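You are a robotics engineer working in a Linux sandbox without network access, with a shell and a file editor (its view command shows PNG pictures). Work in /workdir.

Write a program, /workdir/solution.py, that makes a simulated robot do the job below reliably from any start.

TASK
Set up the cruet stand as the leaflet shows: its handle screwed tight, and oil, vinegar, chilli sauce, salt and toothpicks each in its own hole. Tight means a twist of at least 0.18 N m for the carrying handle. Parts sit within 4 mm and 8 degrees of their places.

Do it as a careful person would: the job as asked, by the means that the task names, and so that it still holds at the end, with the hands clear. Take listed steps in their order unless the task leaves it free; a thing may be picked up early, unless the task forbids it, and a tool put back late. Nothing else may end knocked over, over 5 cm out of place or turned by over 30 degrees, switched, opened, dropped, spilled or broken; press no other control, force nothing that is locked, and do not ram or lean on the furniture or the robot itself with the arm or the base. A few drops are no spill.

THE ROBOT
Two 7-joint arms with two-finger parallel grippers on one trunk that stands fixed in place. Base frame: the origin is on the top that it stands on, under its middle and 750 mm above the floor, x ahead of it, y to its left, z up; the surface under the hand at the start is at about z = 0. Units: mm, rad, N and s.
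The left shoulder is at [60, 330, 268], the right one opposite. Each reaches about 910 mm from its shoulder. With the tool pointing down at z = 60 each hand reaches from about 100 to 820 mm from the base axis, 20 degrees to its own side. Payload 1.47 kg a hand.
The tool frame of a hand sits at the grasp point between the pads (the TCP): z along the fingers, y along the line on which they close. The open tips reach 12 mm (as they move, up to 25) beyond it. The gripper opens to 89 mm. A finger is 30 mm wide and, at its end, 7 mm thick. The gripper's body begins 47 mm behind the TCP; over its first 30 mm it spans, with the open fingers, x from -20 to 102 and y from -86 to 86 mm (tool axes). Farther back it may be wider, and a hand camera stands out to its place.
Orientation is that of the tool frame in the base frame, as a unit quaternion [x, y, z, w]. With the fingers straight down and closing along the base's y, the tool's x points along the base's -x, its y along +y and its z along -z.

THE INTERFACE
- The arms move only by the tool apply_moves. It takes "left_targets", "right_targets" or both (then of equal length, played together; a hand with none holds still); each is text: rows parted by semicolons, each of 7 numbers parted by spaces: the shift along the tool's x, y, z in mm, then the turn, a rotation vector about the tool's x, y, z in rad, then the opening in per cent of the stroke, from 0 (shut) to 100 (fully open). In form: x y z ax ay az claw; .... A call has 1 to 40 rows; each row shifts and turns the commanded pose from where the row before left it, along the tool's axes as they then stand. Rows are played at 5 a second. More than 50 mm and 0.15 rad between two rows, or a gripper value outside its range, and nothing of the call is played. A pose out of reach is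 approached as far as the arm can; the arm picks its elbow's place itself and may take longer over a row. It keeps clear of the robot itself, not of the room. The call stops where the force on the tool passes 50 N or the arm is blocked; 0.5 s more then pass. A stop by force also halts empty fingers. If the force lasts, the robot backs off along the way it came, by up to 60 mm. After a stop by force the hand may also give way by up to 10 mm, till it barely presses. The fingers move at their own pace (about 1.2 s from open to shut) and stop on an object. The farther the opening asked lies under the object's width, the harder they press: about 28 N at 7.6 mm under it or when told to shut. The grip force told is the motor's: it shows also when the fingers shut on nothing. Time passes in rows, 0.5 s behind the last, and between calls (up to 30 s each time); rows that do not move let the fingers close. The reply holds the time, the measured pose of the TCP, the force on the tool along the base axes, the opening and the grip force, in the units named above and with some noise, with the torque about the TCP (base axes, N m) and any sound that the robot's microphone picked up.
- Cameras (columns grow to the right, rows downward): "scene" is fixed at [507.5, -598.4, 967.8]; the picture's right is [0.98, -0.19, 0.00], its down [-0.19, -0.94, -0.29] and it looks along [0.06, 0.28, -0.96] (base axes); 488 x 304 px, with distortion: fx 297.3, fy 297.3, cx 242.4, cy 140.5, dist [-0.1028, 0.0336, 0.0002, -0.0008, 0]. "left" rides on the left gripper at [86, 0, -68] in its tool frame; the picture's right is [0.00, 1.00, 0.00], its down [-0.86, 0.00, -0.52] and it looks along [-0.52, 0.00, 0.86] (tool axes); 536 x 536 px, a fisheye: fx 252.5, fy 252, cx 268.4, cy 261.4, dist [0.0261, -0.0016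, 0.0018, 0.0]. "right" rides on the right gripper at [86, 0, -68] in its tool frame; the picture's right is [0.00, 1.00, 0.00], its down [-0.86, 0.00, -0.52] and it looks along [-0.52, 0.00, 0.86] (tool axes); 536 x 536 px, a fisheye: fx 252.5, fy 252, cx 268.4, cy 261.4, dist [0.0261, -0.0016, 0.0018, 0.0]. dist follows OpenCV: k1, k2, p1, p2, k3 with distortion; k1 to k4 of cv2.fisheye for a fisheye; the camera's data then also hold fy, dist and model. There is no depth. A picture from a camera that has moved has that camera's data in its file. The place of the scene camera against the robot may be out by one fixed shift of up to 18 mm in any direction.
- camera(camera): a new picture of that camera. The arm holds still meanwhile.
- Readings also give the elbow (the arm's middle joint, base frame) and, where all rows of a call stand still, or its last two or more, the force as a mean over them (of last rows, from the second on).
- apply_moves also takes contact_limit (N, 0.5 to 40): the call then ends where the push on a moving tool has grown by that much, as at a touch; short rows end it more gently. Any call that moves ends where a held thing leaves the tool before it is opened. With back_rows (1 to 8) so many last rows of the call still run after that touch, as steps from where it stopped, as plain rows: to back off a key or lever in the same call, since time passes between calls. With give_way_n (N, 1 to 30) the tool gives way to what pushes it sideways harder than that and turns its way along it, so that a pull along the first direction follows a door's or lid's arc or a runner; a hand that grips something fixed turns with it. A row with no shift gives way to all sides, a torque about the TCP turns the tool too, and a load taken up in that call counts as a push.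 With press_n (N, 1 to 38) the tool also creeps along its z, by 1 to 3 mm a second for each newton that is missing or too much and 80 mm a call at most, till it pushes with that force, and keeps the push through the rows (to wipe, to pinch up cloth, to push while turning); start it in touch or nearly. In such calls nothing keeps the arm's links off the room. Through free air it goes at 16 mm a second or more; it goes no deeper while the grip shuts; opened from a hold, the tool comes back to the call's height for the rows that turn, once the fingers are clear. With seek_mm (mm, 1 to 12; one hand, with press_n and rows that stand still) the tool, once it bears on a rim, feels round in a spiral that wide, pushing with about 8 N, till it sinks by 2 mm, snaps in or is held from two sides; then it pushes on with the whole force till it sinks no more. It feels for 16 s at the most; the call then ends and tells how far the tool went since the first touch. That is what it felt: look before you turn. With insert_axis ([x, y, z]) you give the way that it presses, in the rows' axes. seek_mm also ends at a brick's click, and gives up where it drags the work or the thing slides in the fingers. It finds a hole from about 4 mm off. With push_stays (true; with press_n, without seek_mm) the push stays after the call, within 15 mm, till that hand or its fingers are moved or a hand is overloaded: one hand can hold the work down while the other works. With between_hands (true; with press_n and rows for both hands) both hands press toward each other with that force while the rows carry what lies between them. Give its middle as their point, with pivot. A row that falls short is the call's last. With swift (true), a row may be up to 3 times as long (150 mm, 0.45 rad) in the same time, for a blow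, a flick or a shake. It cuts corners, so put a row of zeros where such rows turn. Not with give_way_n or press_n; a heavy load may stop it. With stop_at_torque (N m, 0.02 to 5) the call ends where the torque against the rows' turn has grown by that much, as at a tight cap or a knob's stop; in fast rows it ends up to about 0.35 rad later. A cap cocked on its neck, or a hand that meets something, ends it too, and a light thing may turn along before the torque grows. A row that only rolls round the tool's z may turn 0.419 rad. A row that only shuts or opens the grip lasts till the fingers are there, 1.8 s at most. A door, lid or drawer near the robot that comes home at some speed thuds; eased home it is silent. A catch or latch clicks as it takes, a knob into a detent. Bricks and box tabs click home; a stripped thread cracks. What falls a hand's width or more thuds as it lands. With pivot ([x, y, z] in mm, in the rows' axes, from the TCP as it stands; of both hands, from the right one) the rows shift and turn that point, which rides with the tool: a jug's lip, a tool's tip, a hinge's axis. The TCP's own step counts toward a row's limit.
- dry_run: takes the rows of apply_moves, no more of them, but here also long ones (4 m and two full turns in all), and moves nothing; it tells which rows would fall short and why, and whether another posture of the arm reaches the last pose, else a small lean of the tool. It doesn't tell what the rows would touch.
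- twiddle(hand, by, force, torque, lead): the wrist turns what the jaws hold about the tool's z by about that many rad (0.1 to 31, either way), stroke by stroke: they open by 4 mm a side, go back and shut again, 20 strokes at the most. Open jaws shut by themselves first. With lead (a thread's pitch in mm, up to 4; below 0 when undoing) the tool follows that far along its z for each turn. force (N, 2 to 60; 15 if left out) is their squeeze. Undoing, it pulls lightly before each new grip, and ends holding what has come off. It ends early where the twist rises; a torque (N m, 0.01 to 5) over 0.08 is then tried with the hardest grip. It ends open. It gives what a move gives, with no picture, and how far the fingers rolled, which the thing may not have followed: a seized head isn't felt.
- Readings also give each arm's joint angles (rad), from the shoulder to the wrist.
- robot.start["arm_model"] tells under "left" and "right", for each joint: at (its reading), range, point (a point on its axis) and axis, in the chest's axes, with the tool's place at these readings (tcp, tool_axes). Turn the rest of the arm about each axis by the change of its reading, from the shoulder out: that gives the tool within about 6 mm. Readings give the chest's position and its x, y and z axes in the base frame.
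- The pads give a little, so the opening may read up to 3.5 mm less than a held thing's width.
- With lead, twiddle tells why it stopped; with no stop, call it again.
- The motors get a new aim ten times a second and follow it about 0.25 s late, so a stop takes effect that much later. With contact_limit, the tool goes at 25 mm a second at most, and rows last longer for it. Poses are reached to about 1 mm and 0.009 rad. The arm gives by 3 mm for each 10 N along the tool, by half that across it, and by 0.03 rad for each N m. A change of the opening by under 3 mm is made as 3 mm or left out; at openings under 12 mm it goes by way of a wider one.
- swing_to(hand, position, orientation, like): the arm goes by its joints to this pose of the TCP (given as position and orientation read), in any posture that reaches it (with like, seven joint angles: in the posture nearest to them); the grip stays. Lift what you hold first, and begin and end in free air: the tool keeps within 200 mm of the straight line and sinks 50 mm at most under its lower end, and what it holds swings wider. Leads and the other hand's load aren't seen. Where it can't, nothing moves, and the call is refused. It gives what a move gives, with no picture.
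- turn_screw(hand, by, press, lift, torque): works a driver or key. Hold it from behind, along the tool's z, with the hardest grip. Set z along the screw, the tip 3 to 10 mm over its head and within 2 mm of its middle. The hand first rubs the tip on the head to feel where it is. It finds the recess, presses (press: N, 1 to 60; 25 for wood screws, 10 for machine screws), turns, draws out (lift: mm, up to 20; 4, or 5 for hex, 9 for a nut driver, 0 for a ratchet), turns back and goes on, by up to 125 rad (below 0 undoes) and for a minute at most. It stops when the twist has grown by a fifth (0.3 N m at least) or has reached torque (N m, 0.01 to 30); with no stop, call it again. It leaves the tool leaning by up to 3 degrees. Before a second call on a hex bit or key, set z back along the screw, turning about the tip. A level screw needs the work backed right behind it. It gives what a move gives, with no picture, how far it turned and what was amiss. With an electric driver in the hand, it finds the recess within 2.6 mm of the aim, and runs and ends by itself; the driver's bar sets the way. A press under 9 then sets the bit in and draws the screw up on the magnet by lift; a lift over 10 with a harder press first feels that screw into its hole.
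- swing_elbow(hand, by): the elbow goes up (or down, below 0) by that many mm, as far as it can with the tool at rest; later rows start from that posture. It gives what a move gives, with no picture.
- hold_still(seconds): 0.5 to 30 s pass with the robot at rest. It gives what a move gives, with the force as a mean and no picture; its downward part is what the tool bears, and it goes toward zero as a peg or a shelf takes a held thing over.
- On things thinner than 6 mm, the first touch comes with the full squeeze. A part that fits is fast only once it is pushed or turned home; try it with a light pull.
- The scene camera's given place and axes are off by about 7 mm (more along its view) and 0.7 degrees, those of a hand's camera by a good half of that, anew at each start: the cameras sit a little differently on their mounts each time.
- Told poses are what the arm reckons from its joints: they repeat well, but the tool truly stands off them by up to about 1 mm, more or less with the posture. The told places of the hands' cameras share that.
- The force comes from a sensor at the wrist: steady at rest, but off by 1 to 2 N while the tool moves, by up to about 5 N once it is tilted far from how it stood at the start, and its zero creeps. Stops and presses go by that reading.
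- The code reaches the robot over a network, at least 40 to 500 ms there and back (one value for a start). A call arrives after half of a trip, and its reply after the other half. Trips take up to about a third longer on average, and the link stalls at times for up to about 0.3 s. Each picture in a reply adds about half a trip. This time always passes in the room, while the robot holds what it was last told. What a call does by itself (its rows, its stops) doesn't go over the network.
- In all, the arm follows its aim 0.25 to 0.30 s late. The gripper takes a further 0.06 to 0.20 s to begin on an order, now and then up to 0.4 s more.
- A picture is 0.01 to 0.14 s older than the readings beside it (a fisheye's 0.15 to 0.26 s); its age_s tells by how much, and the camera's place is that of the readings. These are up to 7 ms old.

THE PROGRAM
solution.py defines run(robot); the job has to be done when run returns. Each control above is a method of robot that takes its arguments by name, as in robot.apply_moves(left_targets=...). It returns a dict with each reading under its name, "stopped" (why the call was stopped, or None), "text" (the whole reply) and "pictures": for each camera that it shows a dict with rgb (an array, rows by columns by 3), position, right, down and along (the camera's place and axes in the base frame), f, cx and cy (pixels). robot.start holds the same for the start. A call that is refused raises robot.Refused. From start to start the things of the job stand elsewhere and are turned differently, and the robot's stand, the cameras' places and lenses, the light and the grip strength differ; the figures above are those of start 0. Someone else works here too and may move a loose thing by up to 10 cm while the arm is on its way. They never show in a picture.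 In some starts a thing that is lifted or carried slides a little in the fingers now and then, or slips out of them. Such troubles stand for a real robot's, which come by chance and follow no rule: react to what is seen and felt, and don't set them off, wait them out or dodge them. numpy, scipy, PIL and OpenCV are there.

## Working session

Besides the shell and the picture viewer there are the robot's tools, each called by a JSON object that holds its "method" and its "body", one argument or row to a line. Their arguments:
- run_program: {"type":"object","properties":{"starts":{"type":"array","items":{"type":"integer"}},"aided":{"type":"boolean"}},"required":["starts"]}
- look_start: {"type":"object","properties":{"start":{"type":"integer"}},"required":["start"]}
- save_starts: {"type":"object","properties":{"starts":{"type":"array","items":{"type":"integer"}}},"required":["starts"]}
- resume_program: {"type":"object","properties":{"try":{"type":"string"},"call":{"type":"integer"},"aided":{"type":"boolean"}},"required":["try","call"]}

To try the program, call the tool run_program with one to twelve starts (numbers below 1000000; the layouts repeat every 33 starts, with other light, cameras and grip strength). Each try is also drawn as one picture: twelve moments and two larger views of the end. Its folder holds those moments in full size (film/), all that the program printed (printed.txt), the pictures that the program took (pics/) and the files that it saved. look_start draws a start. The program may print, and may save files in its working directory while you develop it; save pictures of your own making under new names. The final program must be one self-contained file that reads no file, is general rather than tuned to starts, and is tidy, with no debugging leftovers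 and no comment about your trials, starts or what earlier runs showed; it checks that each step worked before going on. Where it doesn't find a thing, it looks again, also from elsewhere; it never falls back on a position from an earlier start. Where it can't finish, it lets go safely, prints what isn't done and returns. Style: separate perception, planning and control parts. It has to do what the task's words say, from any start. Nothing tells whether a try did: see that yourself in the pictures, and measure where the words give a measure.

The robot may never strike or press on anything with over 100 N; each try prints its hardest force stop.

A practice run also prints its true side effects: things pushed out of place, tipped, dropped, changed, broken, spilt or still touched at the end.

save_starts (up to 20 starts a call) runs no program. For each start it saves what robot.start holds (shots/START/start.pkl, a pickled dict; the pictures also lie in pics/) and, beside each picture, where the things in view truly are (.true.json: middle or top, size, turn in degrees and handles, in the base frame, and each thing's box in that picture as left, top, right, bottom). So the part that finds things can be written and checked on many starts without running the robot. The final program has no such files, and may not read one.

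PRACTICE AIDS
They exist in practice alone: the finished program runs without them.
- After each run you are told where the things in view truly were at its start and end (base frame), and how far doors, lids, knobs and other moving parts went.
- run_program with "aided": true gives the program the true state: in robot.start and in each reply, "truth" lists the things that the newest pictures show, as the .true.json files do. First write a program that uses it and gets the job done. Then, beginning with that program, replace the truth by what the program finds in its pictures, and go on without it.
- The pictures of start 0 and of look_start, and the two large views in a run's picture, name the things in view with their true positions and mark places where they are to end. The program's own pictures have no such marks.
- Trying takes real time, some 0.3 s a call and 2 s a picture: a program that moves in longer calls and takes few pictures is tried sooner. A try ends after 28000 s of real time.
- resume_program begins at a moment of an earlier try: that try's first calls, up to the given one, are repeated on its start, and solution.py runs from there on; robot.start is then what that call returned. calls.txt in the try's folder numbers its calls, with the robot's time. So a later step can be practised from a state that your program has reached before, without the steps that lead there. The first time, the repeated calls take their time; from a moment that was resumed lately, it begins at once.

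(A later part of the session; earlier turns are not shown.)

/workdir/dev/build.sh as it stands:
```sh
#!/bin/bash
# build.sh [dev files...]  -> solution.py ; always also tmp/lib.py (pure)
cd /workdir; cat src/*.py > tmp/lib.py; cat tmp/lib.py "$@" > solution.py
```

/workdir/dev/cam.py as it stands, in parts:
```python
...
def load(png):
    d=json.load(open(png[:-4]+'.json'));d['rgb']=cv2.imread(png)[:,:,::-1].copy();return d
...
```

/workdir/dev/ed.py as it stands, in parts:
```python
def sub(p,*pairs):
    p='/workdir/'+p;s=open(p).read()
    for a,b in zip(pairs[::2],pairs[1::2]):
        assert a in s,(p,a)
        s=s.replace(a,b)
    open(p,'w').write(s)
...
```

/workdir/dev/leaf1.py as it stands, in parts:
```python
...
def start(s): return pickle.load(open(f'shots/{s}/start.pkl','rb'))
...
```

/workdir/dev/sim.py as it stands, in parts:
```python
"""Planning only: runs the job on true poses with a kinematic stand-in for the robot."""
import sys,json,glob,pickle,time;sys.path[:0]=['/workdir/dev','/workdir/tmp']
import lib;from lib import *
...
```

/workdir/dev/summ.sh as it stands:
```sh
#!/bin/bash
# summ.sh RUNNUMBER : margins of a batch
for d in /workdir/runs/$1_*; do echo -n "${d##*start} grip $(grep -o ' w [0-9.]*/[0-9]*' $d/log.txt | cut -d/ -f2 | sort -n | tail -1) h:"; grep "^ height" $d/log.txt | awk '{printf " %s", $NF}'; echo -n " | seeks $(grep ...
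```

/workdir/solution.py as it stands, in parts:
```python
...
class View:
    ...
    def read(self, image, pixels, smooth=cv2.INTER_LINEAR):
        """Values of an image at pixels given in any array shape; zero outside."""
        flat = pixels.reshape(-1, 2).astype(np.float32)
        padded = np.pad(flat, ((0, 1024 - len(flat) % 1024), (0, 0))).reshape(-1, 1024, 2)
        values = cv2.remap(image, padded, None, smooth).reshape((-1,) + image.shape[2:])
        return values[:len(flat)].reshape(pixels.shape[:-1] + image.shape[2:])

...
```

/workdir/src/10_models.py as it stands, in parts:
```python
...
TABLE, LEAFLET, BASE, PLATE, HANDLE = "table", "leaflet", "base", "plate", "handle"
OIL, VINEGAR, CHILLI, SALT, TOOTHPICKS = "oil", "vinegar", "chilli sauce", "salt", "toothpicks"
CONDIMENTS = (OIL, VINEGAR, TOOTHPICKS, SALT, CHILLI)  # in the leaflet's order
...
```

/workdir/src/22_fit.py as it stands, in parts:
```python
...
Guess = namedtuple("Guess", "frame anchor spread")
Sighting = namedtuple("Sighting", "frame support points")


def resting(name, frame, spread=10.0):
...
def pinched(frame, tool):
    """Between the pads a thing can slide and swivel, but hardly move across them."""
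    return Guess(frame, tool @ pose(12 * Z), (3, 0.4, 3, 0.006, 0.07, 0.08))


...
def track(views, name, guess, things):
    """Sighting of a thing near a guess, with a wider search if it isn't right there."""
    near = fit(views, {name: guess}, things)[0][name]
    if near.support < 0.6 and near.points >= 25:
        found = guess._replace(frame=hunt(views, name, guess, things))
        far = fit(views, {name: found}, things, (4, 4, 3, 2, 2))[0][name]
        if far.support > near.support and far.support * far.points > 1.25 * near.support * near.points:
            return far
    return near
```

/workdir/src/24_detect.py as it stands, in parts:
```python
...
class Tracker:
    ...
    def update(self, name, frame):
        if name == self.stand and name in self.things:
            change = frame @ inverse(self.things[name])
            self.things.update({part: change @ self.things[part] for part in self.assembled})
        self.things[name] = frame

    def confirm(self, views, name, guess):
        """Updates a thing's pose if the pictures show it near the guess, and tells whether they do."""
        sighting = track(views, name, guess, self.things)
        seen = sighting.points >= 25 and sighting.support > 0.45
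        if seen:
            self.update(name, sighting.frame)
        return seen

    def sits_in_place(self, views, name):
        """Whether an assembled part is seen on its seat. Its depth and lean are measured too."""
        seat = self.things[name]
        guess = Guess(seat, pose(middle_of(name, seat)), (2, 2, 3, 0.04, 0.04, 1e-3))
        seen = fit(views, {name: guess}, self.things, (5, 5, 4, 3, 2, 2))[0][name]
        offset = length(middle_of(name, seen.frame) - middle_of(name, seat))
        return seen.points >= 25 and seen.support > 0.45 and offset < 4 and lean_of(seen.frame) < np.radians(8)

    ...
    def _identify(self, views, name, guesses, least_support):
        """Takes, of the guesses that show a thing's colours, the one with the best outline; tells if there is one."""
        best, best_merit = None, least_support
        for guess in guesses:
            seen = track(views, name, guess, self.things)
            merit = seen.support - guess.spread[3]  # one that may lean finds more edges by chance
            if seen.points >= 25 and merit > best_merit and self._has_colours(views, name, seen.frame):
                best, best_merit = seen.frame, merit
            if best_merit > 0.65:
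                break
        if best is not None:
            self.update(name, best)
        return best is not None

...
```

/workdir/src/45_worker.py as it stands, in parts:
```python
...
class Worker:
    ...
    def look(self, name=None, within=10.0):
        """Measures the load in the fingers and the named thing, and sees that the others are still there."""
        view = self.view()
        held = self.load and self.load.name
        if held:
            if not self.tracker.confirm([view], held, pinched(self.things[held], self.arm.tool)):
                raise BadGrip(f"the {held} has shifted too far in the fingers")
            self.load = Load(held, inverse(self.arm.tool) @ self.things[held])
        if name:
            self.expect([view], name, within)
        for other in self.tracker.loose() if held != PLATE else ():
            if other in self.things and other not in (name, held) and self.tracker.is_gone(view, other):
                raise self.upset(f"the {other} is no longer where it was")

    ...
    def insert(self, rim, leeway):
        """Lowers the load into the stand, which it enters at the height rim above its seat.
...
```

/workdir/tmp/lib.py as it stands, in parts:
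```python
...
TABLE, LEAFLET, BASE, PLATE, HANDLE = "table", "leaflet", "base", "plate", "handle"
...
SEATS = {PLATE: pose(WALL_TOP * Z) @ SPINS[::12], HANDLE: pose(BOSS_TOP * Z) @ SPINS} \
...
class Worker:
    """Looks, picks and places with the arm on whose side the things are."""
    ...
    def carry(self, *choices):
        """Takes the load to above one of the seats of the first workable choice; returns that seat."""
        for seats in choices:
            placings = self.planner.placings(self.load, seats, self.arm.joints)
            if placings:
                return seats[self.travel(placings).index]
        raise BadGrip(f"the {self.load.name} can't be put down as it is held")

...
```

```bash
cd /workdir; ls -d runs/033_*; ls runs/033_start176 2>/dev/null | head -20; tail -12 runs/033_start176/log.txt 2>/dev/null | cut -c1-200; dev/summ.sh 033 2>/dev/null | grep .; grep -B10 "shifted too far" runs/033_start171/log.txt | cut -c1-170
```

```text
runs/033_start170
runs/033_start171
runs/033_start172
runs/033_start173
runs/033_start174
runs/033_start175
runs/033_start177
runs/033_start178
runs/033_start193
runs/033_start199
runs/033_start202
170 grip 26 h: -1.1 -0.3 5.7 2.0 1.6 0.8 1.4 2.6 | seeks 0 strokes 8 runin 6 surveys 2 vos 3 refused 0 noroute 0 glidestops 0
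171 grip 26 h: 0.3 -0.2 6.1 3.3 1.7 0.3 1.1 -0.3 1.5 | seeks 0 strokes 7 runin 6 surveys 3 vos 2 refused 0 noroute 0 glidestops 0
172 grip 28 h: 19.7 0.2 5.6 2.2 2.0 0.1 0.1 1.0 1.8 | seeks 1 strokes 7 runin 6 surveys 2 vos 2 refused 1 noroute 0 glidestops 0
173 grip 26 h: -0.3 0.5 0.0 5.5 2.0 1.2 0.7 1.0 2.2 | seeks 0 strokes 8 runin 6 surveys 2 vos 3 refused 0 noroute 0 glidestops 0
174 grip 25 h: -0.7 0.6 5.7 2.1 2.2 1.2 1.3 2.1 | seeks 0 strokes 7 runin 6 surveys 2 vos 3 refused 0 noroute 0 glidestops 0
175 grip 28 h: 0.7 0.5 5.8 1.6 1.6 0.3 0.9 1.8 | seeks 0 strokes 7 runin 6 surveys 1 vos 2 refused 0 noroute 0 glidestops 0
177 grip 29 h: 31.9 -1.1 5.5 1.4 2.2 1.1 0.9 2.5 | seeks 1 strokes 7 runin 6 surveys 2 vos 2 refused 1 noroute 2 glidestops 0
178 grip 29 h: 0.1 -0.1 0.9 6.0 1.9 1.7 0.1 0.7 2.0 | seeks 0 strokes 7 runin 6 surveys 2 vos 2 refused 0 noroute 0 glidestops 1
193 grip 29 h: 0.1 0.1 5.5 2.7 1.7 0.8 0.4 1.4 | seeks 0 strokes 7 runin 6 surveys 1 vos 2 refused 0 noroute 0 glidestops 0
199 grip 22 h: 0.1 0.5 0.9 5.7 2.1 1.9 0.5 0.6 2.2 | seeks 0 strokes 9 runin 6 surveys 3 vos 2 refused 0 noroute 0 glidestops 0
202 grip 22 h: 0.0 0.4 5.7 2.4 1.2 0.2 0.6 1.7 | seeks 0 strokes 9 runin 6 surveys 3 vos 2 refused 0 noroute 0 glidestops 0
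 == insert
 == carry
 route 1.8s 2
  #358 620s swing  p [308.1, 310.1, 241.1] w 21.4/25 F [-0.4, -0.2, -0.3] Tz -0.02 dq 0.03 q [ 1.6 -1.2 -1.1  2.3 -0.5  1.9 -2.1]  
  #359 621s swing  p [384.5, 357.3, 315.6] w 21.4/24 F [-0.1, -0.5, -0.7] Tz -0.02 dq 0.02 q [ 1.5 -0.9 -1.1  1.9 -0.4  1.9 -2.1]  
  #360 622s swing  p [410.4, 334.4, 209.3] w 21.4/25 F [-0.4, -0.3, -0.2] Tz 0.0 dq 0.02 q [ 1.6 -1.  -1.3  2.1 -0.6  1.7 -2.1]  
 fit198 chilli sauce: [406.3 331.6 109.5] yaw 42.4 lean 0.6 moved [ 0.2 -0.5  0.2] sup 0.67/45 err [ 0.9  1.9 -0.9] truetilt 0
 fit199 plate: [374.4 315.4  41.9] yaw 118.6 lean 0.3 moved [ 0.1  0.1 -0.1] sup 0.82/173 err [ 1.3  1.4 -0.1] truetilt 0
  #364 626s apply {'contact_limit': 6} p [410.4, 334.3, 157.3] w 21.4/25 F [-0.2, -0.2, -0.8] Tz 0.0  
 fit200 chilli sauce: [405.8 333.2  58.8] yaw 43.5 lean 0.8 moved [0.  0.  0.3] sup 0.67/18 err [0.8 1.5 0.4] truetilt 1
Setback: the chilli sauce has shifted too far in the fingers.
```

```bash
cd /workdir && ls -d runs/*_start{11,44,77,110,143,176} 2>/dev/null; for d in runs/*_start{11,44,77,110}; do echo $d $(tail -1 $d/calls.txt) $(tail -c 200 $d/printed.txt); done; cp solution.py tmp/sol_keep.py; printf 'def run(robot):\n    print(robot.start["clock"])\n' > solution.py
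```

```text
runs/009_start11
runs/014_start44
runs/020_start77
runs/009_start11 56 88.4 s swing_to .562, -0.379, -0.456, 2.053, -0.164, 1.435, 0.155] 81.0 grip 100 88.8 0.0 swing right [0, -0.4, 0, 1.7, 0, 1.2, -2.3] [ 419.3 -329.7 429.7] [0.637, -0.394, -0.464, 1.794, -0.171, 1.703, -2.962] 88.4
runs/014_start44 30 55.6 s camera
runs/020_start77 691 1309.6 s camera be seen. Trying again: the plate is nowhere to be seen. Trying again: the chilli sauce has shifted too far in the fingers. Trying again: the chilli sauce has shifted too far in the fingers. gave up
runs/*_start110tail: cannot open 'runs/*_start110/calls.txt' for reading: No such file or directory
tail: cannot open 'runs/*_start110/printed.txt' for reading: No such file or directory
```

{"method": "run_program", "body": {
  "starts": [176,143],
  "aided": true
}}

```text
start 176: the simulator could not run this start; take another

start 143: the program ran to its end; ended at 0 s after 0 calls; force stops 0; side effects: none; picture: runs/034_start143/film.png
truly, at the start (base frame, mm): cruet base middle [300.0, 460.0, 37.0], turned 180.0 degrees; cruet plate middle [537.0, 472.0, 10.0], turned 12.0 degrees; olive oil cruet middle [179.0, 571.0, 63.0], turned -61.0 degrees; vinegar cruet middle [65.0, 501.0, 63.0], turned -177.0 degrees; chilli sauce cruet middle [219.0, 334.0, 48.0], turned 147.0 degrees; salt shaker middle [390.0, 345.0, 35.0], turned 1.0 degrees; toothpick holder middle [103.0, 584.0, 38.0], turned 58.0 degrees; carrying handle middle [309.0, 615.0, 14.0], turned 88.0 degrees; leaflet middle [293.0, 145.0, 133.0], turned -177.0 degrees
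truly, at the end (base frame, mm): cruet base middle [300.0, 460.0, 37.0], turned 180.0 degrees; cruet plate middle [537.0, 472.0, 10.0], turned 12.0 degrees; olive oil cruet middle [179.0, 571.0, 63.0], turned -61.0 degrees; vinegar cruet middle [65.0, 501.0, 63.0], turned -177.0 degrees; chilli sauce cruet middle [219.0, 334.0, 48.0], turned 147.0 degrees; salt shaker middle [390.0, 345.0, 35.0], turned 1.0 degrees; toothpick holder middle [103.0, 584.0, 38.0], turned 58.0 degrees; carrying handle middle [309.0, 615.0, 14.0], turned 88.0 degrees; leaflet middle [293.0, 145.0, 133.0], turned -177.0 degrees
0.0
```

```bash
cd /workdir && cat > tmp/e.py <<'E'
import sys;sys.path.insert(0,'/workdir/dev')
from ed import *
sub('src/10_models.py','"salt", "toothpicks"','"salt", "toothpick holder"')
sub('src/22_fit.py','''Sighting = namedtuple("Sighting", "frame support points")

''','''

class Sighting(namedtuple("Sighting", "frame support points")):
    """A fitted pose, the share of its outline's points that lie on edges, and how many points are in sight."""

    @property
    def hidden(self):
        return self.points < 25

    @property
    def convincing(self):
        return not self.hidden and self.support > 0.45

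''','if near.support < 0.6 and near.points >= 25:','if near.support < 0.6 and not near.hidden:')
sub('src/24_detect.py','''    def confirm(self, views, name, guess):
        """Updates a thing's pose if the pictures show it near the guess, and tells whether they do."""
        sighting = track(views, name, guess, self.things)
        seen = sighting.points >= 25 and sighting.support > 0.45
        if seen:
            self.update(name, sighting.frame)
        return seen
''','''    def confirm(self, views, name, guess, if_hidden=False):
        """Updates a thing's pose if the pictures show it near the guess, and tells whether they do."""
        seen = track(views, name, guess, self.things)
        if seen.convincing:
            self.update(name, seen.frame)
        return if_hidden if seen.hidden else seen.convincing
''','return seen.points >= 25 and seen.support > 0.45 and offset < 4','return seen.convincing and offset < 4',
'if seen.points >= 25 and merit','if not seen.hidden and merit')
sub('src/45_worker.py','pinched(self.things[held], self.arm.tool)):','pinched(self.things[held], self.arm.tool), if_hidden=True):')
E
python tmp/e.py; dev/build.sh dev/trace.py; awk 'length>120{print FILENAME": "FNR": "length}' src/*.py; sed -n 1,22p src/22_fit.py; OMP_NUM_THREADS=1 python dev/sim.py 11
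```

```text
# A pose that is roughly known: it may be off by spread (3 shifts, 3 turns) in the anchor's axes.
Guess = namedtuple("Guess", "frame anchor spread")


class Sighting(namedtuple("Sighting", "frame support points")):
    """A fitted pose, the share of its outline's points that lie on edges, and how many points are in sight."""

    @property
    def hidden(self):
        return self.points < 25

    @property
    def convincing(self):
        return not self.hidden and self.support > 0.45


def resting(name, frame, spread=10.0):
    return Guess(frame, pose(middle_of(name, frame)), (spread, spread, 0.5, 0.002, 0.002, spread / 60))


11 21s pla 8/0/54; han 3/45/57; han 4/0/57; knob 10/4.5/0.7s; knob 10/4.5/0.9s; oil 7/0/52; vin 8/12/52; too 9/12/58; sal 14/0/64; chi 12/24/52
```

{"method": "run_program", "body": {
  "starts": [143,209,242,275],
  "aided": true
}}

```text
start 143: the program ran to its end; ended at 622 s after 351 calls; force stops 0; side effects: none; picture: runs/035_start143/film.png
truly, at the start (base frame, mm): cruet base middle [300.0, 460.0, 37.0], turned 180.0 degrees; cruet plate middle [537.0, 472.0, 10.0], turned 12.0 degrees; olive oil cruet middle [179.0, 571.0, 63.0], turned -61.0 degrees; vinegar cruet middle [65.0, 501.0, 63.0], turned -177.0 degrees; chilli sauce cruet middle [219.0, 334.0, 48.0], turned 147.0 degrees; salt shaker middle [390.0, 345.0, 35.0], turned 1.0 degrees; toothpick holder middle [103.0, 584.0, 38.0], turned 58.0 degrees; carrying handle middle [309.0, 615.0, 14.0], turned 88.0 degrees; leaflet middle [293.0, 145.0, 133.0], turned -177.0 degrees
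truly, at the end (base frame, mm): cruet base middle [302.0, 460.0, 37.0], turned -173.0 degrees; cruet plate middle [302.0, 459.0, 52.0], turned 7.0 degrees; olive oil cruet middle [247.0, 477.0, 77.0], turned 139.0 degrees; vinegar cruet middle [351.0, 488.0, 77.0], turned 113.0 degrees; chilli sauce cruet middle [306.0, 423.0, 62.0], turned 62.0 degrees; salt shaker middle [250.0, 421.0, 49.0], turned -21.0 degrees; toothpick holder middle [361.0, 434.0, 52.0], turned -85.0 degrees; carrying handle middle [302.0, 460.0, 117.0], turned 20.0 degrees; leaflet middle [293.0, 145.0, 133.0], turned -177.0 degrees
All parts are in their places. The handle is tight, at 0.28 N m.

start 209: the program ran to its end; ended at 671 s after 367 calls; force stops 0; side effects: none; picture: runs/035_start209/film.png
truly, at the start (base frame, mm): cruet base middle [300.0, 460.0, 37.0], turned 180.0 degrees; cruet plate middle [537.0, 472.0, 10.0], turned 12.0 degrees; olive oil cruet middle [179.0, 571.0, 63.0], turned -61.0 degrees; vinegar cruet middle [65.0, 501.0, 63.0], turned -177.0 degrees; chilli sauce cruet middle [219.0, 334.0, 48.0], turned 147.0 degrees; salt shaker middle [390.0, 345.0, 35.0], turned 1.0 degrees; toothpick holder middle [103.0, 584.0, 38.0], turned 58.0 degrees; carrying handle middle [309.0, 615.0, 14.0], turned 88.0 degrees; leaflet middle [293.0, 145.0, 133.0], turned -177.0 degrees
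truly, at the end (base frame, mm): cruet base middle [302.0, 459.0, 37.0], turned 180.0 degrees; cruet plate middle [302.0, 459.0, 52.0], turned 0.0 degrees; olive oil cruet middle [251.0, 483.0, 77.0], turned -47.0 degrees; vinegar cruet middle [355.0, 482.0, 77.0], turned 122.0 degrees; chilli sauce cruet middle [302.0, 422.0, 62.0], turned 56.0 degrees; salt shaker middle [247.0, 427.0, 49.0], turned -14.0 degrees; toothpick holder middle [357.0, 427.0, 52.0], turned -90.0 degrees; carrying handle middle [302.0, 459.0, 117.0], turned 11.0 degrees; leaflet middle [293.0, 145.0, 133.0], turned -177.0 degrees
All parts are in their places. The handle is tight, at 0.25 N m.

start 242: the program ran to its end; ended at 634 s after 347 calls; force stops 0; side effects: none; picture: runs/035_start242/film.png
truly, at the start (base frame, mm): cruet base middle [300.0, 460.0, 37.0], turned 180.0 degrees; cruet plate middle [537.0, 472.0, 10.0], turned 12.0 degrees; olive oil cruet middle [179.0, 571.0, 63.0], turned -61.0 degrees; vinegar cruet middle [65.0, 501.0, 63.0], turned -177.0 degrees; chilli sauce cruet middle [219.0, 334.0, 48.0], turned 147.0 degrees; salt shaker middle [390.0, 345.0, 35.0], turned 1.0 degrees; toothpick holder middle [103.0, 584.0, 38.0], turned 58.0 degrees; carrying handle middle [309.0, 615.0, 14.0], turned 88.0 degrees; leaflet middle [293.0, 145.0, 133.0], turned -177.0 degrees
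truly, at the end (base frame, mm): cruet base middle [299.0, 459.0, 37.0], turned -173.0 degrees; cruet plate middle [299.0, 459.0, 52.0], turned 7.0 degrees; olive oil cruet middle [245.0, 476.0, 77.0], turned -68.0 degrees; vinegar cruet middle [348.0, 489.0, 77.0], turned 115.0 degrees; chilli sauce cruet middle [303.0, 422.0, 62.0], turned 64.0 degrees; salt shaker middle [248.0, 420.0, 49.0], turned -22.0 degrees; toothpick holder middle [359.0, 435.0, 52.0], turned -83.0 degrees; carrying handle middle [299.0, 459.0, 117.0], turned 22.0 degrees; leaflet middle [293.0, 145.0, 133.0], turned -177.0 degrees
All parts are in their places. The handle is tight, at 0.26 N m.

start 275: the program ran to its end; ended at 586 s after 351 calls; force stops 0; side effects: none; picture: runs/035_start275/film.png
truly, at the start (base frame, mm): cruet base middle [300.0, 460.0, 37.0], turned 180.0 degrees; cruet plate middle [537.0, 472.0, 10.0], turned 12.0 degrees; olive oil cruet middle [179.0, 571.0, 63.0], turned -61.0 degrees; vinegar cruet middle [65.0, 501.0, 63.0], turned -177.0 degrees; chilli sauce cruet middle [219.0, 334.0, 48.0], turned 147.0 degrees; salt shaker middle [390.0, 345.0, 35.0], turned 1.0 degrees; toothpick holder middle [103.0, 584.0, 38.0], turned 58.0 degrees; carrying handle middle [309.0, 615.0, 14.0], turned 88.0 degrees; leaflet middle [293.0, 145.0, 133.0], turned -177.0 degrees
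truly, at the end (base frame, mm): cruet base middle [300.0, 459.0, 37.0], turned 179.0 degrees; cruet plate middle [301.0, 459.0, 52.0], turned -2.0 degrees; olive oil cruet middle [251.0, 483.0, 77.0], turned -64.0 degrees; vinegar cruet middle [353.0, 483.0, 77.0], turned 122.0 degrees; chilli sauce cruet middle [299.0, 423.0, 62.0], turned 55.0 degrees; salt shaker middle [244.0, 429.0, 49.0], turned -29.0 degrees; toothpick holder middle [356.0, 426.0, 52.0], turned -92.0 degrees; carrying handle middle [300.0, 459.0, 117.0], turned 24.0 degrees; leaflet middle [293.0, 145.0, 133.0], turned -177.0 degrees
All parts are in their places. The handle is tight, at 0.29 N m.
```

```bash
cd /workdir && dev/build.sh && wc -l solution.py && python - <<'E'
import ast,re,builtins,collections
src=open('solution.py').read();t=ast.parse(src)
words=collections.Counter(re.findall(r'[A-Za-z_]\w*',src))
for n in ast.walk(t):
    if isinstance(n,(ast.FunctionDef,ast.ClassDef)) and words[n.name]<2 and not n.name.startswith('__'): print('unused def',n.name)
    if isinstance(n,ast.FunctionDef):
        used={x.id for x in ast.walk(n) if isinstance(x,ast.Name) and isinstance(x.ctx,ast.Load)}
        for a in n.args.args:
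            if a.arg not in used and a.arg!='self': print('unused arg',n.name,a.arg)
        for x in ast.walk(n):
            if isinstance(x,ast.Name) and isinstance(x.ctx,ast.Store) and x.id not in used and x.id!='_': print('unused local',n.name,x.id)
    if isinstance(n,ast.Attribute) and isinstance(n.ctx,ast.Store) and words[n.attr]<2: print('unused attr',n.attr)
for n in t.body:
    if isinstance(n,ast.Assign):
        for x in ast.walk(n.targets[0]):
            if isinstance(x,ast.Name) and words[x.id]<2: print('unused const',x.id)
    if isinstance(n,(ast.Import,ast.ImportFrom)):
        for a in n.names:
            if words[a.asname or a.name]<2: print('unused import',a.name)
E
grep -n -i -E "truth|open\(|pickle|debug|trial|print\(|start [0-9]|TODO" solution.py; grep -n "#" solution.py | grep -v '"%' | cut -c1-150; head -8 solution.py; cp solution.py tmp/final_a.py; md5sum solution.py
```

```text
1815 solution.py
unused def run
1793:            print(f"Setback: {setback}.")
1810:                print(f"All parts are in their places. The handle is {verdict}, at {worker.twist:.2f} N m.")
1813:        print(f"Giving up: {setback}.")
1815:    print(f"Not done: {', '.join(undone) or 'the last check'}.")
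18:# ======================================================================================
19:# MODELS: poses, the shapes of the things, the shape and joints of the robot
20:# ======================================================================================
190:CONDIMENTS = (OIL, VINEGAR, TOOTHPICKS, SALT, CHILLI)  # in the leaflet's order
192:# The leaflet's plan: where each condiment's hole lies in the plate, and its radius.
199:# Where each part belongs: the plate on the base, and all others on the plate.
273:    # (link, start, end, radius), from the shoulder of the right arm when it stands straight up.
296:        self.senses = np.sign(self.axes.sum(axis=1))  # upright, the axes lie along z and y by turns
372:# ======================================================================================
373:# PERCEPTION: from pictures to the poses of things
374:# ======================================================================================
456:# How dark the leaflet and the table round it are, in 20 mm squares.
514:# A pose that is roughly known: it may be off by spread (3 shifts, 3 turns) in the anchor's axes.
584:    if reach > 10:  # so far off, only the outline as a whole can be told from other edges
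673:# Colours as (hue, blueness, brightness), each taken against the table's: mean and spread.
678:# The colour of each thing; of a round one between two heights.
869:        while missing:  # each thing that is found may explain why another one is partly hidden
915:            merit = seen.support - guess.spread[3]  # one that may lean finds more edges by chance
929:# ======================================================================================
930:# PLANNING: grasps, viewpoints, postures and routes that keep clear of everything
931:# ======================================================================================
933:UNSEEN_HEIGHT = 135.0  # no loose thing on the table is taller
934:TRAVEL_HEIGHT = 180.0  # of the TCP, where it turns from going across to going down
935:KNOB_OPENING = 44.0  # of the fingers, to pass over the handle's knob
937:# Where along its axis a thing is pinched when it stands, and where when it lies.
941:Grasp = namedtuple("Grasp", "handicap tool width")  # tool: its pose in the thing's frame
942:Load = namedtuple("Load", "name grip")  # grip: the thing's pose in the tool frame
943:Option = namedtuple("Option", "cost index way joints")  # joints: the posture at the way's first pose
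960:            lift = 15 * abs(np.sin(pitch)) if name == PLATE else 0  # keeps the fingers' corners off the plate
962:            if not lies or width > shape.radius or abs(slant) < 0.6:  # on the stem, the thick ends are in the way
1001:        self.uncertain = True  # if so, anything may stand anywhere on the table
1002:        self.ground = None  # places that are known to be on the table
1005:        result = length(points[..., :2]) - 45  # the trunk
1231:# ======================================================================================
1232:# CONTROL: one arm, its gripper and its camera
1233:# ======================================================================================
1348:# The usual round of looks and a wider one: the share of a thing's outline that has to be seen,
1349:# and the viewpoints as (along the leaflet, ahead of it, turn of the hand).
1367:        self.load = self.origin = None  # what is in the fingers, and the pose that it was taken from
1368:        self.home = None  # where the last survey found the stand
1369:        self.twist = 0.0  # that the handle has borne
1371:    # ---- getting about
1410:    # ---- looking
1523:    # ---- handling
1634:            self.look(stand if stand == PLATE else None)  # the plate in the hand hides the base
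1653:        self.look(PLATE, within=30)  # the last stroke may have turned it along
1665:    # ---- mending
1691:# ======================================================================================
1692:# THE JOB
1693:# ======================================================================================
1695:TIGHT = 0.18  # N m
1696:PRESS = 6  # N on the handle while it is turned, so that the light stand doesn't turn along
1697:ATTEMPTS = 10  # for each step
1699:# How far above its seat a part begins to enter the stand, and how far above it may come to rest.
1700:# The handle rests on the first turn of its thread.
1800:    undone = list(SEATS)  # in the leaflet's order
"""Sets up the cruet stand as its leaflet shows: plate onto the base, handle screwed
tight, then oil and vinegar, then toothpicks, salt and chilli sauce into their holes.

The file has five parts: models, perception, planning, control, and the job itself.
Lengths are in mm and angles in rad; a pose is a 4 x 4 matrix in the robot's base frame.
"""
from collections import namedtuple
from contextlib import contextmanager, suppress
e92887f7b7d00e51ed240786c6dcccc1  solution.py
```

```bash
cd /workdir && sed -i 's/^# CONTROL: one arm, its gripper and its camera/# CONTROL: the arms and grippers, and the moves that are made with them by sight and touch/' src/40_control.py && cat > dev/giveup.py <<'E'


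ATTEMPTS=3
_insert=Worker.insert
def insert(self,rim,leeway):
    r=_insert(self,rim,leeway) if self.load.name!=FAIL[0] else (self.carry(self.things[self.tracker.stand]@SEATS[self.load.name]),50)
    return r
Worker.insert=insert
FAIL=[None];_run2=run
def run(robot):
    FAIL[0]=PLATE if robot.start['left_position'][1]<100 and robot.start['truth'][0]['centre'][1]<0 else HANDLE
    _run2(robot)
E
dev/build.sh dev/trace.py dev/giveup.py
```

```text
(no output)
```

{"method": "run_program", "body": {
  "starts": [132,133],
  "aided": true
}}

```text
start 132: the program ran to its end; ended at 329 s after 144 calls; force stops 0; side effects: none; picture: runs/036_start132/film.png
truly, at the start (base frame, mm): cruet base middle [477.0, -362.0, 37.0], turned -75.0 degrees; cruet plate middle [287.0, -526.0, 10.0], turned 126.0 degrees; olive oil cruet middle [625.0, -260.0, 63.0], turned 10.0 degrees; vinegar cruet middle [657.0, -158.0, 63.0], turned 146.0 degrees; chilli sauce cruet middle [552.0, -91.0, 48.0], turned -88.0 degrees; salt shaker middle [507.0, -183.0, 35.0], turned 156.0 degrees; toothpick holder middle [347.0, -218.0, 38.0], turned 51.0 degrees; carrying handle middle [589.0, -478.0, 14.0], turned -160.0 degrees; leaflet middle [261.0, -74.0, 133.0], turned 56.0 degrees
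truly, at the end (base frame, mm): cruet base middle [477.0, -362.0, 37.0], turned -75.0 degrees; cruet plate middle [290.0, -528.0, 10.0], turned 127.0 degrees; olive oil cruet middle [625.0, -260.0, 63.0], turned 10.0 degrees; vinegar cruet middle [657.0, -158.0, 63.0], turned 146.0 degrees; chilli sauce cruet middle [552.0, -91.0, 48.0], turned -88.0 degrees; salt shaker middle [507.0, -183.0, 35.0], turned 156.0 degrees; toothpick holder middle [347.0, -218.0, 38.0], turned 51.0 degrees; carrying handle middle [589.0, -478.0, 14.0], turned -160.0 degrees
Setback: the plate is not in the fingers.
Setback: the plate didn't come to rest in its place.
Setback: the plate didn't come to rest in its place.
Giving up: the plate didn't come to rest in its place.
Not done: plate, handle, oil, vinegar, toothpick holder, salt, chilli sauce.

start 133: the program ran to its end; ended at 302 s after 147 calls; force stops 0; side effects: none; picture: runs/036_start133/film.png
truly, at the start (base frame, mm): cruet base middle [510.0, 390.0, 37.0], turned -37.0 degrees; cruet plate middle [680.0, 254.0, 10.0], turned -133.0 degrees; olive oil cruet middle [304.0, 374.0, 63.0], turned -42.0 degrees; vinegar cruet middle [462.0, 262.0, 63.0], turned 38.0 degrees; chilli sauce cruet middle [430.0, 522.0, 48.0], turned -154.0 degrees; salt shaker middle [355.0, 501.0, 35.0], turned -110.0 degrees; toothpick holder middle [433.0, 623.0, 38.0], turned 96.0 degrees; carrying handle middle [380.0, 302.0, 14.0], turned -155.0 degrees; leaflet middle [271.0, 88.0, 133.0], turned 130.0 degrees
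truly, at the end (base frame, mm): cruet base middle [510.0, 390.0, 37.0], turned -37.0 degrees; cruet plate middle [510.0, 389.0, 52.0], turned -37.0 degrees; olive oil cruet middle [304.0, 374.0, 63.0], turned -42.0 degrees; vinegar cruet middle [462.0, 262.0, 63.0], turned 38.0 degrees; chilli sauce cruet middle [430.0, 522.0, 48.0], turned -154.0 degrees; salt shaker middle [355.0, 501.0, 35.0], turned -110.0 degrees; toothpick holder middle [433.0, 623.0, 38.0], turned 96.0 degrees; carrying handle middle [635.0, 256.0, 55.0], turned -175.0 degrees; leaflet middle [271.0, 88.0, 133.0], turned 130.0 degrees
Setback: the handle didn't come to rest in its place.
Setback: the handle didn't come to rest in its place.
Setback: the handle didn't come to rest in its place.
Giving up: the handle didn't come to rest in its place.
Not done: handle, oil, vinegar, toothpick holder, salt, chilli sauce.
```

```bash
cd /workdir && dev/build.sh && cp solution.py tmp/final_a.py && md5sum solution.py && awk 'length>120' solution.py | wc -l && tail -5 solution.py
```

```text
f74d0dc035e899d7e24e7d7e04f6b6d8  solution.py
0
                return
    except (Setback, robot.Refused) as setback:
        print(f"Giving up: {setback}.")
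    worker.leave_off()
    print(f"Not done: {', '.join(undone) or 'the last check'}.")
```

{"method": "run_program", "body": {
  "starts": [330,333,336,339,342,345,348,351,354,357,360,331]
}}

```text
start 330: the program ran to its end; ended at 607 s after 343 calls; force stops 0; side effects: none; picture: runs/037_start330/film.png
truly, at the start (base frame, mm): cruet base middle [477.0, -362.0, 37.0], turned -75.0 degrees; cruet plate middle [287.0, -526.0, 10.0], turned 126.0 degrees; olive oil cruet middle [625.0, -260.0, 63.0], turned 10.0 degrees; vinegar cruet middle [657.0, -158.0, 63.0], turned 146.0 degrees; chilli sauce cruet middle [552.0, -91.0, 48.0], turned -88.0 degrees; salt shaker middle [507.0, -183.0, 35.0], turned 156.0 degrees; toothpick holder middle [347.0, -218.0, 38.0], turned 51.0 degrees; carrying handle middle [589.0, -478.0, 14.0], turned -160.0 degrees; leaflet middle [261.0, -74.0, 133.0], turned 56.0 degrees
truly, at the end (base frame, mm): cruet base middle [478.0, -361.0, 37.0], turned -77.0 degrees; cruet plate middle [478.0, -361.0, 52.0], turned -77.0 degrees; olive oil cruet middle [490.0, -306.0, 77.0], turned 6.0 degrees; vinegar cruet middle [512.0, -407.0, 77.0], turned 54.0 degrees; chilli sauce cruet middle [443.0, -369.0, 62.0], turned 57.0 degrees; salt shaker middle [435.0, -314.0, 49.0], turned 50.0 degrees; toothpick holder middle [459.0, -423.0, 52.0], turned -85.0 degrees; carrying handle middle [478.0, -361.0, 117.0], turned -111.0 degrees; leaflet middle [261.0, -74.0, 133.0], turned 56.0 degrees
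All parts are in their places. The handle is tight, at 0.27 N m.

start 333: the program ran to its end; ended at 789 s after 366 calls; force stops 0; side effects: none; picture: runs/037_start333/film.png
truly, at the start (base frame, mm): cruet base middle [295.0, -285.0, 37.0], turned 63.0 degrees; cruet plate middle [216.0, -543.0, 10.0], turned 153.0 degrees; olive oil cruet middle [485.0, -439.0, 63.0], turned 51.0 degrees; vinegar cruet middle [510.0, -249.0, 63.0], turned -95.0 degrees; chilli sauce cruet middle [469.0, -166.0, 48.0], turned 140.0 degrees; salt shaker middle [584.0, -321.0, 35.0], turned 142.0 degrees; toothpick holder middle [334.0, -458.0, 38.0], turned -120.0 degrees; carrying handle middle [425.0, -471.0, 14.0], turned -46.0 degrees; leaflet middle [201.0, -44.0, 133.0], turned 44.0 degrees
truly, at the end (base frame, mm): cruet base middle [296.0, -287.0, 37.0], turned 63.0 degrees; cruet plate middle [296.0, -287.0, 52.0], turned 63.0 degrees; olive oil cruet middle [252.0, -323.0, 77.0], turned -141.0 degrees; vinegar cruet middle [299.0, -232.0, 77.0], turned -151.0 degrees; chilli sauce cruet middle [329.0, -303.0, 62.0], turned 176.0 degrees; salt shaker middle [299.0, -352.0, 49.0], turned -170.0 degrees; toothpick holder middle [350.0, -251.0, 52.0], turned -86.0 degrees; carrying handle middle [296.0, -287.0, 117.0], turned -92.0 degrees; leaflet middle [201.0, -44.0, 133.0], turned 44.0 degrees
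Setback: the handle has shifted too far in the fingers.
All parts are in their places. The handle is tight, at 0.26 N m.

start 336: the program ran to its end; ended at 786 s after 412 calls; force stops 0; side effects: none; picture: runs/037_start336/film.png
truly, at the start (base frame, mm): cruet base middle [369.0, 315.0, 37.0], turned -66.0 degrees; cruet plate middle [636.0, 213.0, 10.0], turned 142.0 degrees; olive oil cruet middle [265.0, 494.0, 63.0], turned -130.0 degrees; vinegar cruet middle [284.0, 189.0, 63.0], turned -166.0 degrees; chilli sauce cruet middle [216.0, 280.0, 48.0], turned -5.0 degrees; salt shaker middle [366.0, 501.0, 35.0], turned 51.0 degrees; toothpick holder middle [457.0, 431.0, 38.0], turned -39.0 degrees; carrying handle middle [521.0, 349.0, 14.0], turned 130.0 degrees; leaflet middle [215.0, 37.0, 133.0], turned 137.0 degrees
truly, at the end (base frame, mm): cruet base middle [372.0, 312.0, 37.0], turned -64.0 degrees; cruet plate middle [373.0, 311.0, 52.0], turned 116.0 degrees; olive oil cruet middle [375.0, 253.0, 77.0], turned -91.0 degrees; vinegar cruet middle [328.0, 349.0, 77.0], turned 85.0 degrees; chilli sauce cruet middle [406.0, 328.0, 62.0], turned 37.0 degrees; salt shaker middle [426.0, 275.0, 49.0], turned 15.0 degrees; toothpick holder middle [377.0, 376.0, 52.0], turned -30.0 degrees; carrying handle middle [372.0, 312.0, 117.0], turned -78.0 degrees; leaflet middle [215.0, 37.0, 133.0], turned 137.0 degrees
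Setback: the plate didn't come to rest in its place.
All parts are in their places. The handle is tight, at 0.30 N m.

start 339: the program ran to its end; ended at 999 s after 463 calls; force stops 0; side effects: none; picture: runs/037_start339/film.png
truly, at the start (base frame, mm): cruet base middle [372.0, 353.0, 37.0], turned 49.0 degrees; cruet plate middle [624.0, 223.0, 10.0], turned -40.0 degrees; olive oil cruet middle [379.0, 568.0, 63.0], turned 11.0 degrees; vinegar cruet middle [228.0, 380.0, 63.0], turned -176.0 degrees; chilli sauce cruet middle [275.0, 457.0, 48.0], turned -165.0 degrees; salt shaker middle [540.0, 523.0, 35.0], turned -4.0 degrees; toothpick holder middle [690.0, 337.0, 38.0], turned -165.0 degrees; carrying handle middle [533.0, 354.0, 14.0], turned 61.0 degrees; leaflet middle [325.0, 33.0, 133.0], turned 132.0 degrees
truly, at the end (base frame, mm): cruet base middle [372.0, 353.0, 37.0], turned 51.0 degrees; cruet plate middle [372.0, 353.0, 52.0], turned -129.0 degrees; olive oil cruet middle [422.0, 378.0, 77.0], turned -14.0 degrees; vinegar cruet middle [358.0, 298.0, 77.0], turned 53.0 degrees; chilli sauce cruet middle [343.0, 375.0, 62.0], turned -32.0 degrees; salt shaker middle [382.0, 416.0, 49.0], turned 26.0 degrees; toothpick holder middle [312.0, 330.0, 52.0], turned -132.0 degrees; carrying handle middle [372.0, 353.0, 117.0], turned 5.0 degrees; leaflet middle [325.0, 33.0, 133.0], turned 132.0 degrees
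Setback: the handle is not in the fingers.
Setback: the salt is not in the fingers.
All parts are in their places. The handle is tight, at 0.26 N m.

start 342: the program ran to its end; ended at 982 s after 526 calls; force stops 0; side effects: none; picture: runs/037_start342/film.png
truly, at the start (base frame, mm): cruet base middle [486.0, 361.0, 37.0], turned 73.0 degrees; cruet plate middle [675.0, 246.0, 10.0], turned -148.0 degrees; olive oil cruet middle [341.0, 495.0, 63.0], turned 43.0 degrees; vinegar cruet middle [342.0, 662.0, 63.0], turned -76.0 degrees; chilli sauce cruet middle [222.0, 521.0, 48.0], turned 165.0 degrees; salt shaker middle [285.0, 407.0, 35.0], turned 6.0 degrees; toothpick holder middle [461.0, 532.0, 38.0], turned -94.0 degrees; carrying handle middle [451.0, 653.0, 14.0], turned -144.0 degrees; leaflet middle [349.0, 113.0, 133.0], turned 136.0 degrees
truly, at the end (base frame, mm): cruet base middle [490.0, 360.0, 37.0], turned 74.0 degrees; cruet plate middle [491.0, 360.0, 52.0], turned -106.0 degrees; olive oil cruet middle [529.0, 403.0, 77.0], turned 40.0 degrees; vinegar cruet middle [499.0, 303.0, 77.0], turned -20.0 degrees; chilli sauce cruet middle [457.0, 370.0, 62.0], turned -61.0 degrees; salt shaker middle [477.0, 422.0, 49.0], turned 127.0 degrees; toothpick holder middle [445.0, 315.0, 52.0], turned -171.0 degrees; carrying handle middle [490.0, 360.0, 117.0], turned 51.0 degrees; leaflet middle [349.0, 113.0, 133.0], turned 136.0 degrees
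Setback: the plate is not in the fingers.
Setback: the handle is no longer where it was.
Setback: the handle is not in the fingers.
Setback: the handle has shifted too far in the fingers.
Setback: the handle is not in the fingers.
All parts are in their places. The handle is tight, at 0.26 N m.

start 345: the program ran to its end; ended at 772 s after 356 calls; force stops 0; side effects: none; picture: runs/037_start345/film.png
truly, at the start (base frame, mm): cruet base middle [452.0, 292.0, 37.0], turned -101.0 degrees; cruet plate middle [636.0, 193.0, 10.0], turned 55.0 degrees; olive oil cruet middle [615.0, 420.0, 63.0], turned 115.0 degrees; vinegar cruet middle [408.0, 572.0, 63.0], turned 149.0 degrees; chilli sauce cruet middle [569.0, 519.0, 48.0], turned 70.0 degrees; salt shaker middle [359.0, 469.0, 35.0], turned -154.0 degrees; toothpick holder middle [455.0, 517.0, 38.0], turned -21.0 degrees; carrying handle middle [566.0, 400.0, 14.0], turned 121.0 degrees; leaflet middle [302.0, 79.0, 133.0], turned 132.0 degrees
truly, at the end (base frame, mm): cruet base middle [453.0, 292.0, 37.0], turned -98.0 degrees; cruet plate middle [452.0, 291.0, 52.0], turned 83.0 degrees; olive oil cruet middle [422.0, 242.0, 77.0], turned 124.0 degrees; vinegar cruet middle [436.0, 345.0, 77.0], turned 156.0 degrees; chilli sauce cruet middle [488.0, 286.0, 62.0], turned 138.0 degrees; salt shaker middle [477.0, 231.0, 49.0], turned 168.0 degrees; toothpick holder middle [492.0, 342.0, 52.0], turned -132.0 degrees; carrying handle middle [453.0, 292.0, 117.0], turned -114.0 degrees; leaflet middle [302.0, 79.0, 133.0], turned 132.0 degrees
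All parts are in their places. The handle is tight, at 0.26 N m.

start 348: the program ran to its end; ended at 1304 s after 667 calls; force stops 0; side effects: none; picture: runs/037_start348/film.png
truly, at the start (base frame, mm): cruet base middle [499.0, 242.0, 37.0], turned -42.0 degrees; cruet plate middle [675.0, 160.0, 10.0], turned 45.0 degrees; olive oil cruet middle [374.0, 547.0, 63.0], turned -39.0 degrees; vinegar cruet middle [305.0, 418.0, 63.0], turned 45.0 degrees; chilli sauce cruet middle [370.0, 650.0, 48.0], turned -117.0 degrees; salt shaker middle [261.0, 480.0, 35.0], turned 77.0 degrees; toothpick holder middle [546.0, 490.0, 38.0], turned 55.0 degrees; carrying handle middle [566.0, 383.0, 14.0], turned 147.0 degrees; leaflet middle [308.0, 57.0, 133.0], turned 130.0 degrees
truly, at the end (base frame, mm): cruet base middle [502.0, 241.0, 37.0], turned -37.0 degrees; cruet plate middle [503.0, 240.0, 52.0], turned -37.0 degrees; olive oil cruet middle [476.0, 291.0, 77.0], turned -149.0 degrees; vinegar cruet middle [559.0, 228.0, 77.0], turned 114.0 degrees; chilli sauce cruet middle [481.0, 212.0, 62.0], turned 143.0 degrees; salt shaker middle [439.0, 248.0, 49.0], turned 75.0 degrees; toothpick holder middle [528.0, 183.0, 52.0], turned -107.0 degrees; carrying handle middle [502.0, 241.0, 117.0], turned -112.0 degrees; leaflet middle [308.0, 57.0, 133.0], turned 130.0 degrees
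Setback: the plate is not in the fingers.
Setback: the handle is not in the fingers.
Setback: the handle is not in the fingers.
Setback: the salt is not in the fingers.
Setback: the salt is not in the fingers.
Setback: the chilli sauce is not in the fingers.
All parts are in their places. The handle is tight, at 0.29 N m.

start 351: the program ran to its end; ended at 618 s after 343 calls; force stops 0; side effects: none; picture: runs/037_start351/film.png
truly, at the start (base frame, mm): cruet base middle [397.0, -396.0, 37.0], turned 152.0 degrees; cruet plate middle [205.0, -517.0, 10.0], turned 79.0 degrees; olive oil cruet middle [597.0, -374.0, 63.0], turned 4.0 degrees; vinegar cruet middle [666.0, -296.0, 63.0], turned -56.0 degrees; chilli sauce cruet middle [481.0, -279.0, 48.0], turned -29.0 degrees; salt shaker middle [501.0, -163.0, 35.0], turned -86.0 degrees; toothpick holder middle [474.0, -546.0, 38.0], turned -115.0 degrees; carrying handle middle [578.0, -505.0, 14.0], turned 23.0 degrees; leaflet middle [276.0, -101.0, 133.0], turned 43.0 degrees
truly, at the end (base frame, mm): cruet base middle [398.0, -396.0, 37.0], turned 151.0 degrees; cruet plate middle [398.0, -396.0, 52.0], turned 151.0 degrees; olive oil cruet middle [432.0, -442.0, 77.0], turned -129.0 degrees; vinegar cruet middle [342.0, -393.0, 77.0], turned 95.0 degrees; chilli sauce cruet middle [415.0, -365.0, 62.0], turned 107.0 degrees; salt shaker middle [463.0, -395.0, 49.0], turned 49.0 degrees; toothpick holder middle [365.0, -341.0, 52.0], turned 37.0 degrees; carrying handle middle [398.0, -396.0, 117.0], turned -179.0 degrees; leaflet middle [276.0, -101.0, 133.0], turned 43.0 degrees
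All parts are in their places. The handle is tight, at 0.27 N m.

start 354: the program ran to its end; ended at 640 s after 367 calls; force stops 0; side effects: none; picture: runs/037_start354/film.png
truly, at the start (base frame, mm): cruet base middle [359.0, 367.0, 37.0], turned -60.0 degrees; cruet plate middle [710.0, 230.0, 10.0], turned -136.0 degrees; olive oil cruet middle [220.0, 479.0, 63.0], turned 8.0 degrees; vinegar cruet middle [386.0, 641.0, 63.0], turned 56.0 degrees; chilli sauce cruet middle [579.0, 432.0, 48.0], turned -147.0 degrees; salt shaker middle [495.0, 228.0, 35.0], turned 6.0 degrees; toothpick holder middle [437.0, 511.0, 38.0], turned 108.0 degrees; carrying handle middle [572.0, 298.0, 14.0], turned -111.0 degrees; leaflet middle [277.0, 108.0, 133.0], turned 146.0 degrees
truly, at the end (base frame, mm): cruet base middle [359.0, 365.0, 37.0], turned -61.0 degrees; cruet plate middle [359.0, 365.0, 52.0], turned -62.0 degrees; olive oil cruet middle [356.0, 422.0, 77.0], turned 79.0 degrees; vinegar cruet middle [405.0, 331.0, 77.0], turned -20.0 degrees; chilli sauce cruet middle [328.0, 347.0, 62.0], turned 15.0 degrees; salt shaker middle [303.0, 399.0, 49.0], turned -70.0 degrees; toothpick holder middle [359.0, 301.0, 52.0], turned 166.0 degrees; carrying handle middle [359.0, 365.0, 117.0], turned -169.0 degrees; leaflet middle [277.0, 108.0, 133.0], turned 146.0 degrees
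All parts are in their places. The handle is tight, at 0.28 N m.

start 357: the program ran to its end; ended at 1118 s after 448 calls; force stops 0; side effects: none; picture: runs/037_start357/film.png
truly, at the start (base frame, mm): cruet base middle [462.0, -334.0, 37.0], turned 48.0 degrees; cruet plate middle [260.0, -462.0, 10.0], turned 143.0 degrees; olive oil cruet middle [510.0, -481.0, 63.0], turned 172.0 degrees; vinegar cruet middle [715.0, -229.0, 63.0], turned 126.0 degrees; chilli sauce cruet middle [583.0, -420.0, 48.0], turned -180.0 degrees; salt shaker middle [544.0, -188.0, 35.0], turned 3.0 degrees; toothpick holder middle [648.0, -145.0, 38.0], turned 49.0 degrees; carrying handle middle [344.0, -286.0, 14.0], turned -159.0 degrees; leaflet middle [322.0, -44.0, 133.0], turned 46.0 degrees
truly, at the end (base frame, mm): cruet base middle [460.0, -336.0, 37.0], turned 51.0 degrees; cruet plate middle [461.0, -335.0, 52.0], turned 51.0 degrees; olive oil cruet middle [409.0, -360.0, 77.0], turned 149.0 degrees; vinegar cruet middle [535.0, -229.0, 22.0], turned 62.0 degrees; chilli sauce cruet middle [583.0, -420.0, 48.0], turned -180.0 degrees; salt shaker middle [539.0, -108.0, 17.0], turned -138.0 degrees; toothpick holder middle [648.0, -145.0, 38.0], turned 49.0 degrees; carrying handle middle [460.0, -336.0, 117.0], turned -164.0 degrees
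Setback: the plate is not in the fingers.
Setback: the vinegar is not in the fingers.
Setback: the vinegar can't be reached.
Setback: the vinegar can't be reached.
Setback: the vinegar can't be reached.
Setback: the vinegar can't be reached.
Setback: the vinegar can't be reached.
Setback: the vinegar can't be reached.
Setback: the vinegar can't be reached.
Setback: the vinegar can't be reached.
Setback: the vinegar can't be reached.
Giving up: the vinegar can't be reached.
Not done: vinegar, toothpick holder, salt, chilli sauce.

start 360: the program ran to its end; ended at 614 s after 356 calls; force stops 0; side effects: none; picture: runs/037_start360/film.png
truly, at the start (base frame, mm): cruet base middle [419.0, -279.0, 37.0], turned 35.0 degrees; cruet plate middle [271.0, -457.0, 10.0], turned -36.0 degrees; olive oil cruet middle [704.0, -341.0, 63.0], turned -124.0 degrees; vinegar cruet middle [536.0, -167.0, 63.0], turned -44.0 degrees; chilli sauce cruet middle [624.0, -427.0, 48.0], turned 103.0 degrees; salt shaker middle [671.0, -277.0, 35.0], turned 37.0 degrees; toothpick holder middle [541.0, -318.0, 38.0], turned 126.0 degrees; carrying handle middle [459.0, -516.0, 14.0], turned -87.0 degrees; leaflet middle [277.0, -76.0, 133.0], turned 41.0 degrees
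truly, at the end (base frame, mm): cruet base middle [419.0, -276.0, 37.0], turned 37.0 degrees; cruet plate middle [418.0, -276.0, 52.0], turned 37.0 degrees; olive oil cruet middle [363.0, -288.0, 77.0], turned -26.0 degrees; vinegar cruet middle [445.0, -227.0, 77.0], turned -21.0 degrees; chilli sauce cruet middle [440.0, -303.0, 62.0], turned 155.0 degrees; salt shaker middle [394.0, -335.0, 49.0], turned 89.0 degrees; toothpick holder middle [483.0, -268.0, 52.0], turned 133.0 degrees; carrying handle middle [419.0, -276.0, 117.0], turned -41.0 degrees; leaflet middle [277.0, -76.0, 133.0], turned 41.0 degrees
All parts are in their places. The handle is tight, at 0.27 N m.

start 331: the program ran to its end; ended at 769 s after 419 calls; force stops 0; side effects: none; picture: runs/037_start331/film.png
truly, at the start (base frame, mm): cruet base middle [510.0, 390.0, 37.0], turned -37.0 degrees; cruet plate middle [680.0, 254.0, 10.0], turned -133.0 degrees; olive oil cruet middle [304.0, 374.0, 63.0], turned -42.0 degrees; vinegar cruet middle [462.0, 262.0, 63.0], turned 38.0 degrees; chilli sauce cruet middle [430.0, 522.0, 48.0], turned -154.0 degrees; salt shaker middle [355.0, 501.0, 35.0], turned -110.0 degrees; toothpick holder middle [433.0, 623.0, 38.0], turned 96.0 degrees; carrying handle middle [380.0, 302.0, 14.0], turned -155.0 degrees; leaflet middle [271.0, 88.0, 133.0], turned 130.0 degrees
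truly, at the end (base frame, mm): cruet base middle [511.0, 390.0, 37.0], turned -37.0 degrees; cruet plate middle [511.0, 389.0, 52.0], turned -37.0 degrees; olive oil cruet middle [484.0, 440.0, 77.0], turned -124.0 degrees; vinegar cruet middle [566.0, 378.0, 77.0], turned 121.0 degrees; chilli sauce cruet middle [490.0, 361.0, 62.0], turned 5.0 degrees; salt shaker middle [447.0, 397.0, 49.0], turned 63.0 degrees; toothpick holder middle [537.0, 331.0, 52.0], turned -61.0 degrees; carrying handle middle [511.0, 390.0, 117.0], turned -141.0 degrees; leaflet middle [271.0, 88.0, 133.0], turned 130.0 degrees
All parts are in their places. The handle is tight, at 0.23 N m.
```

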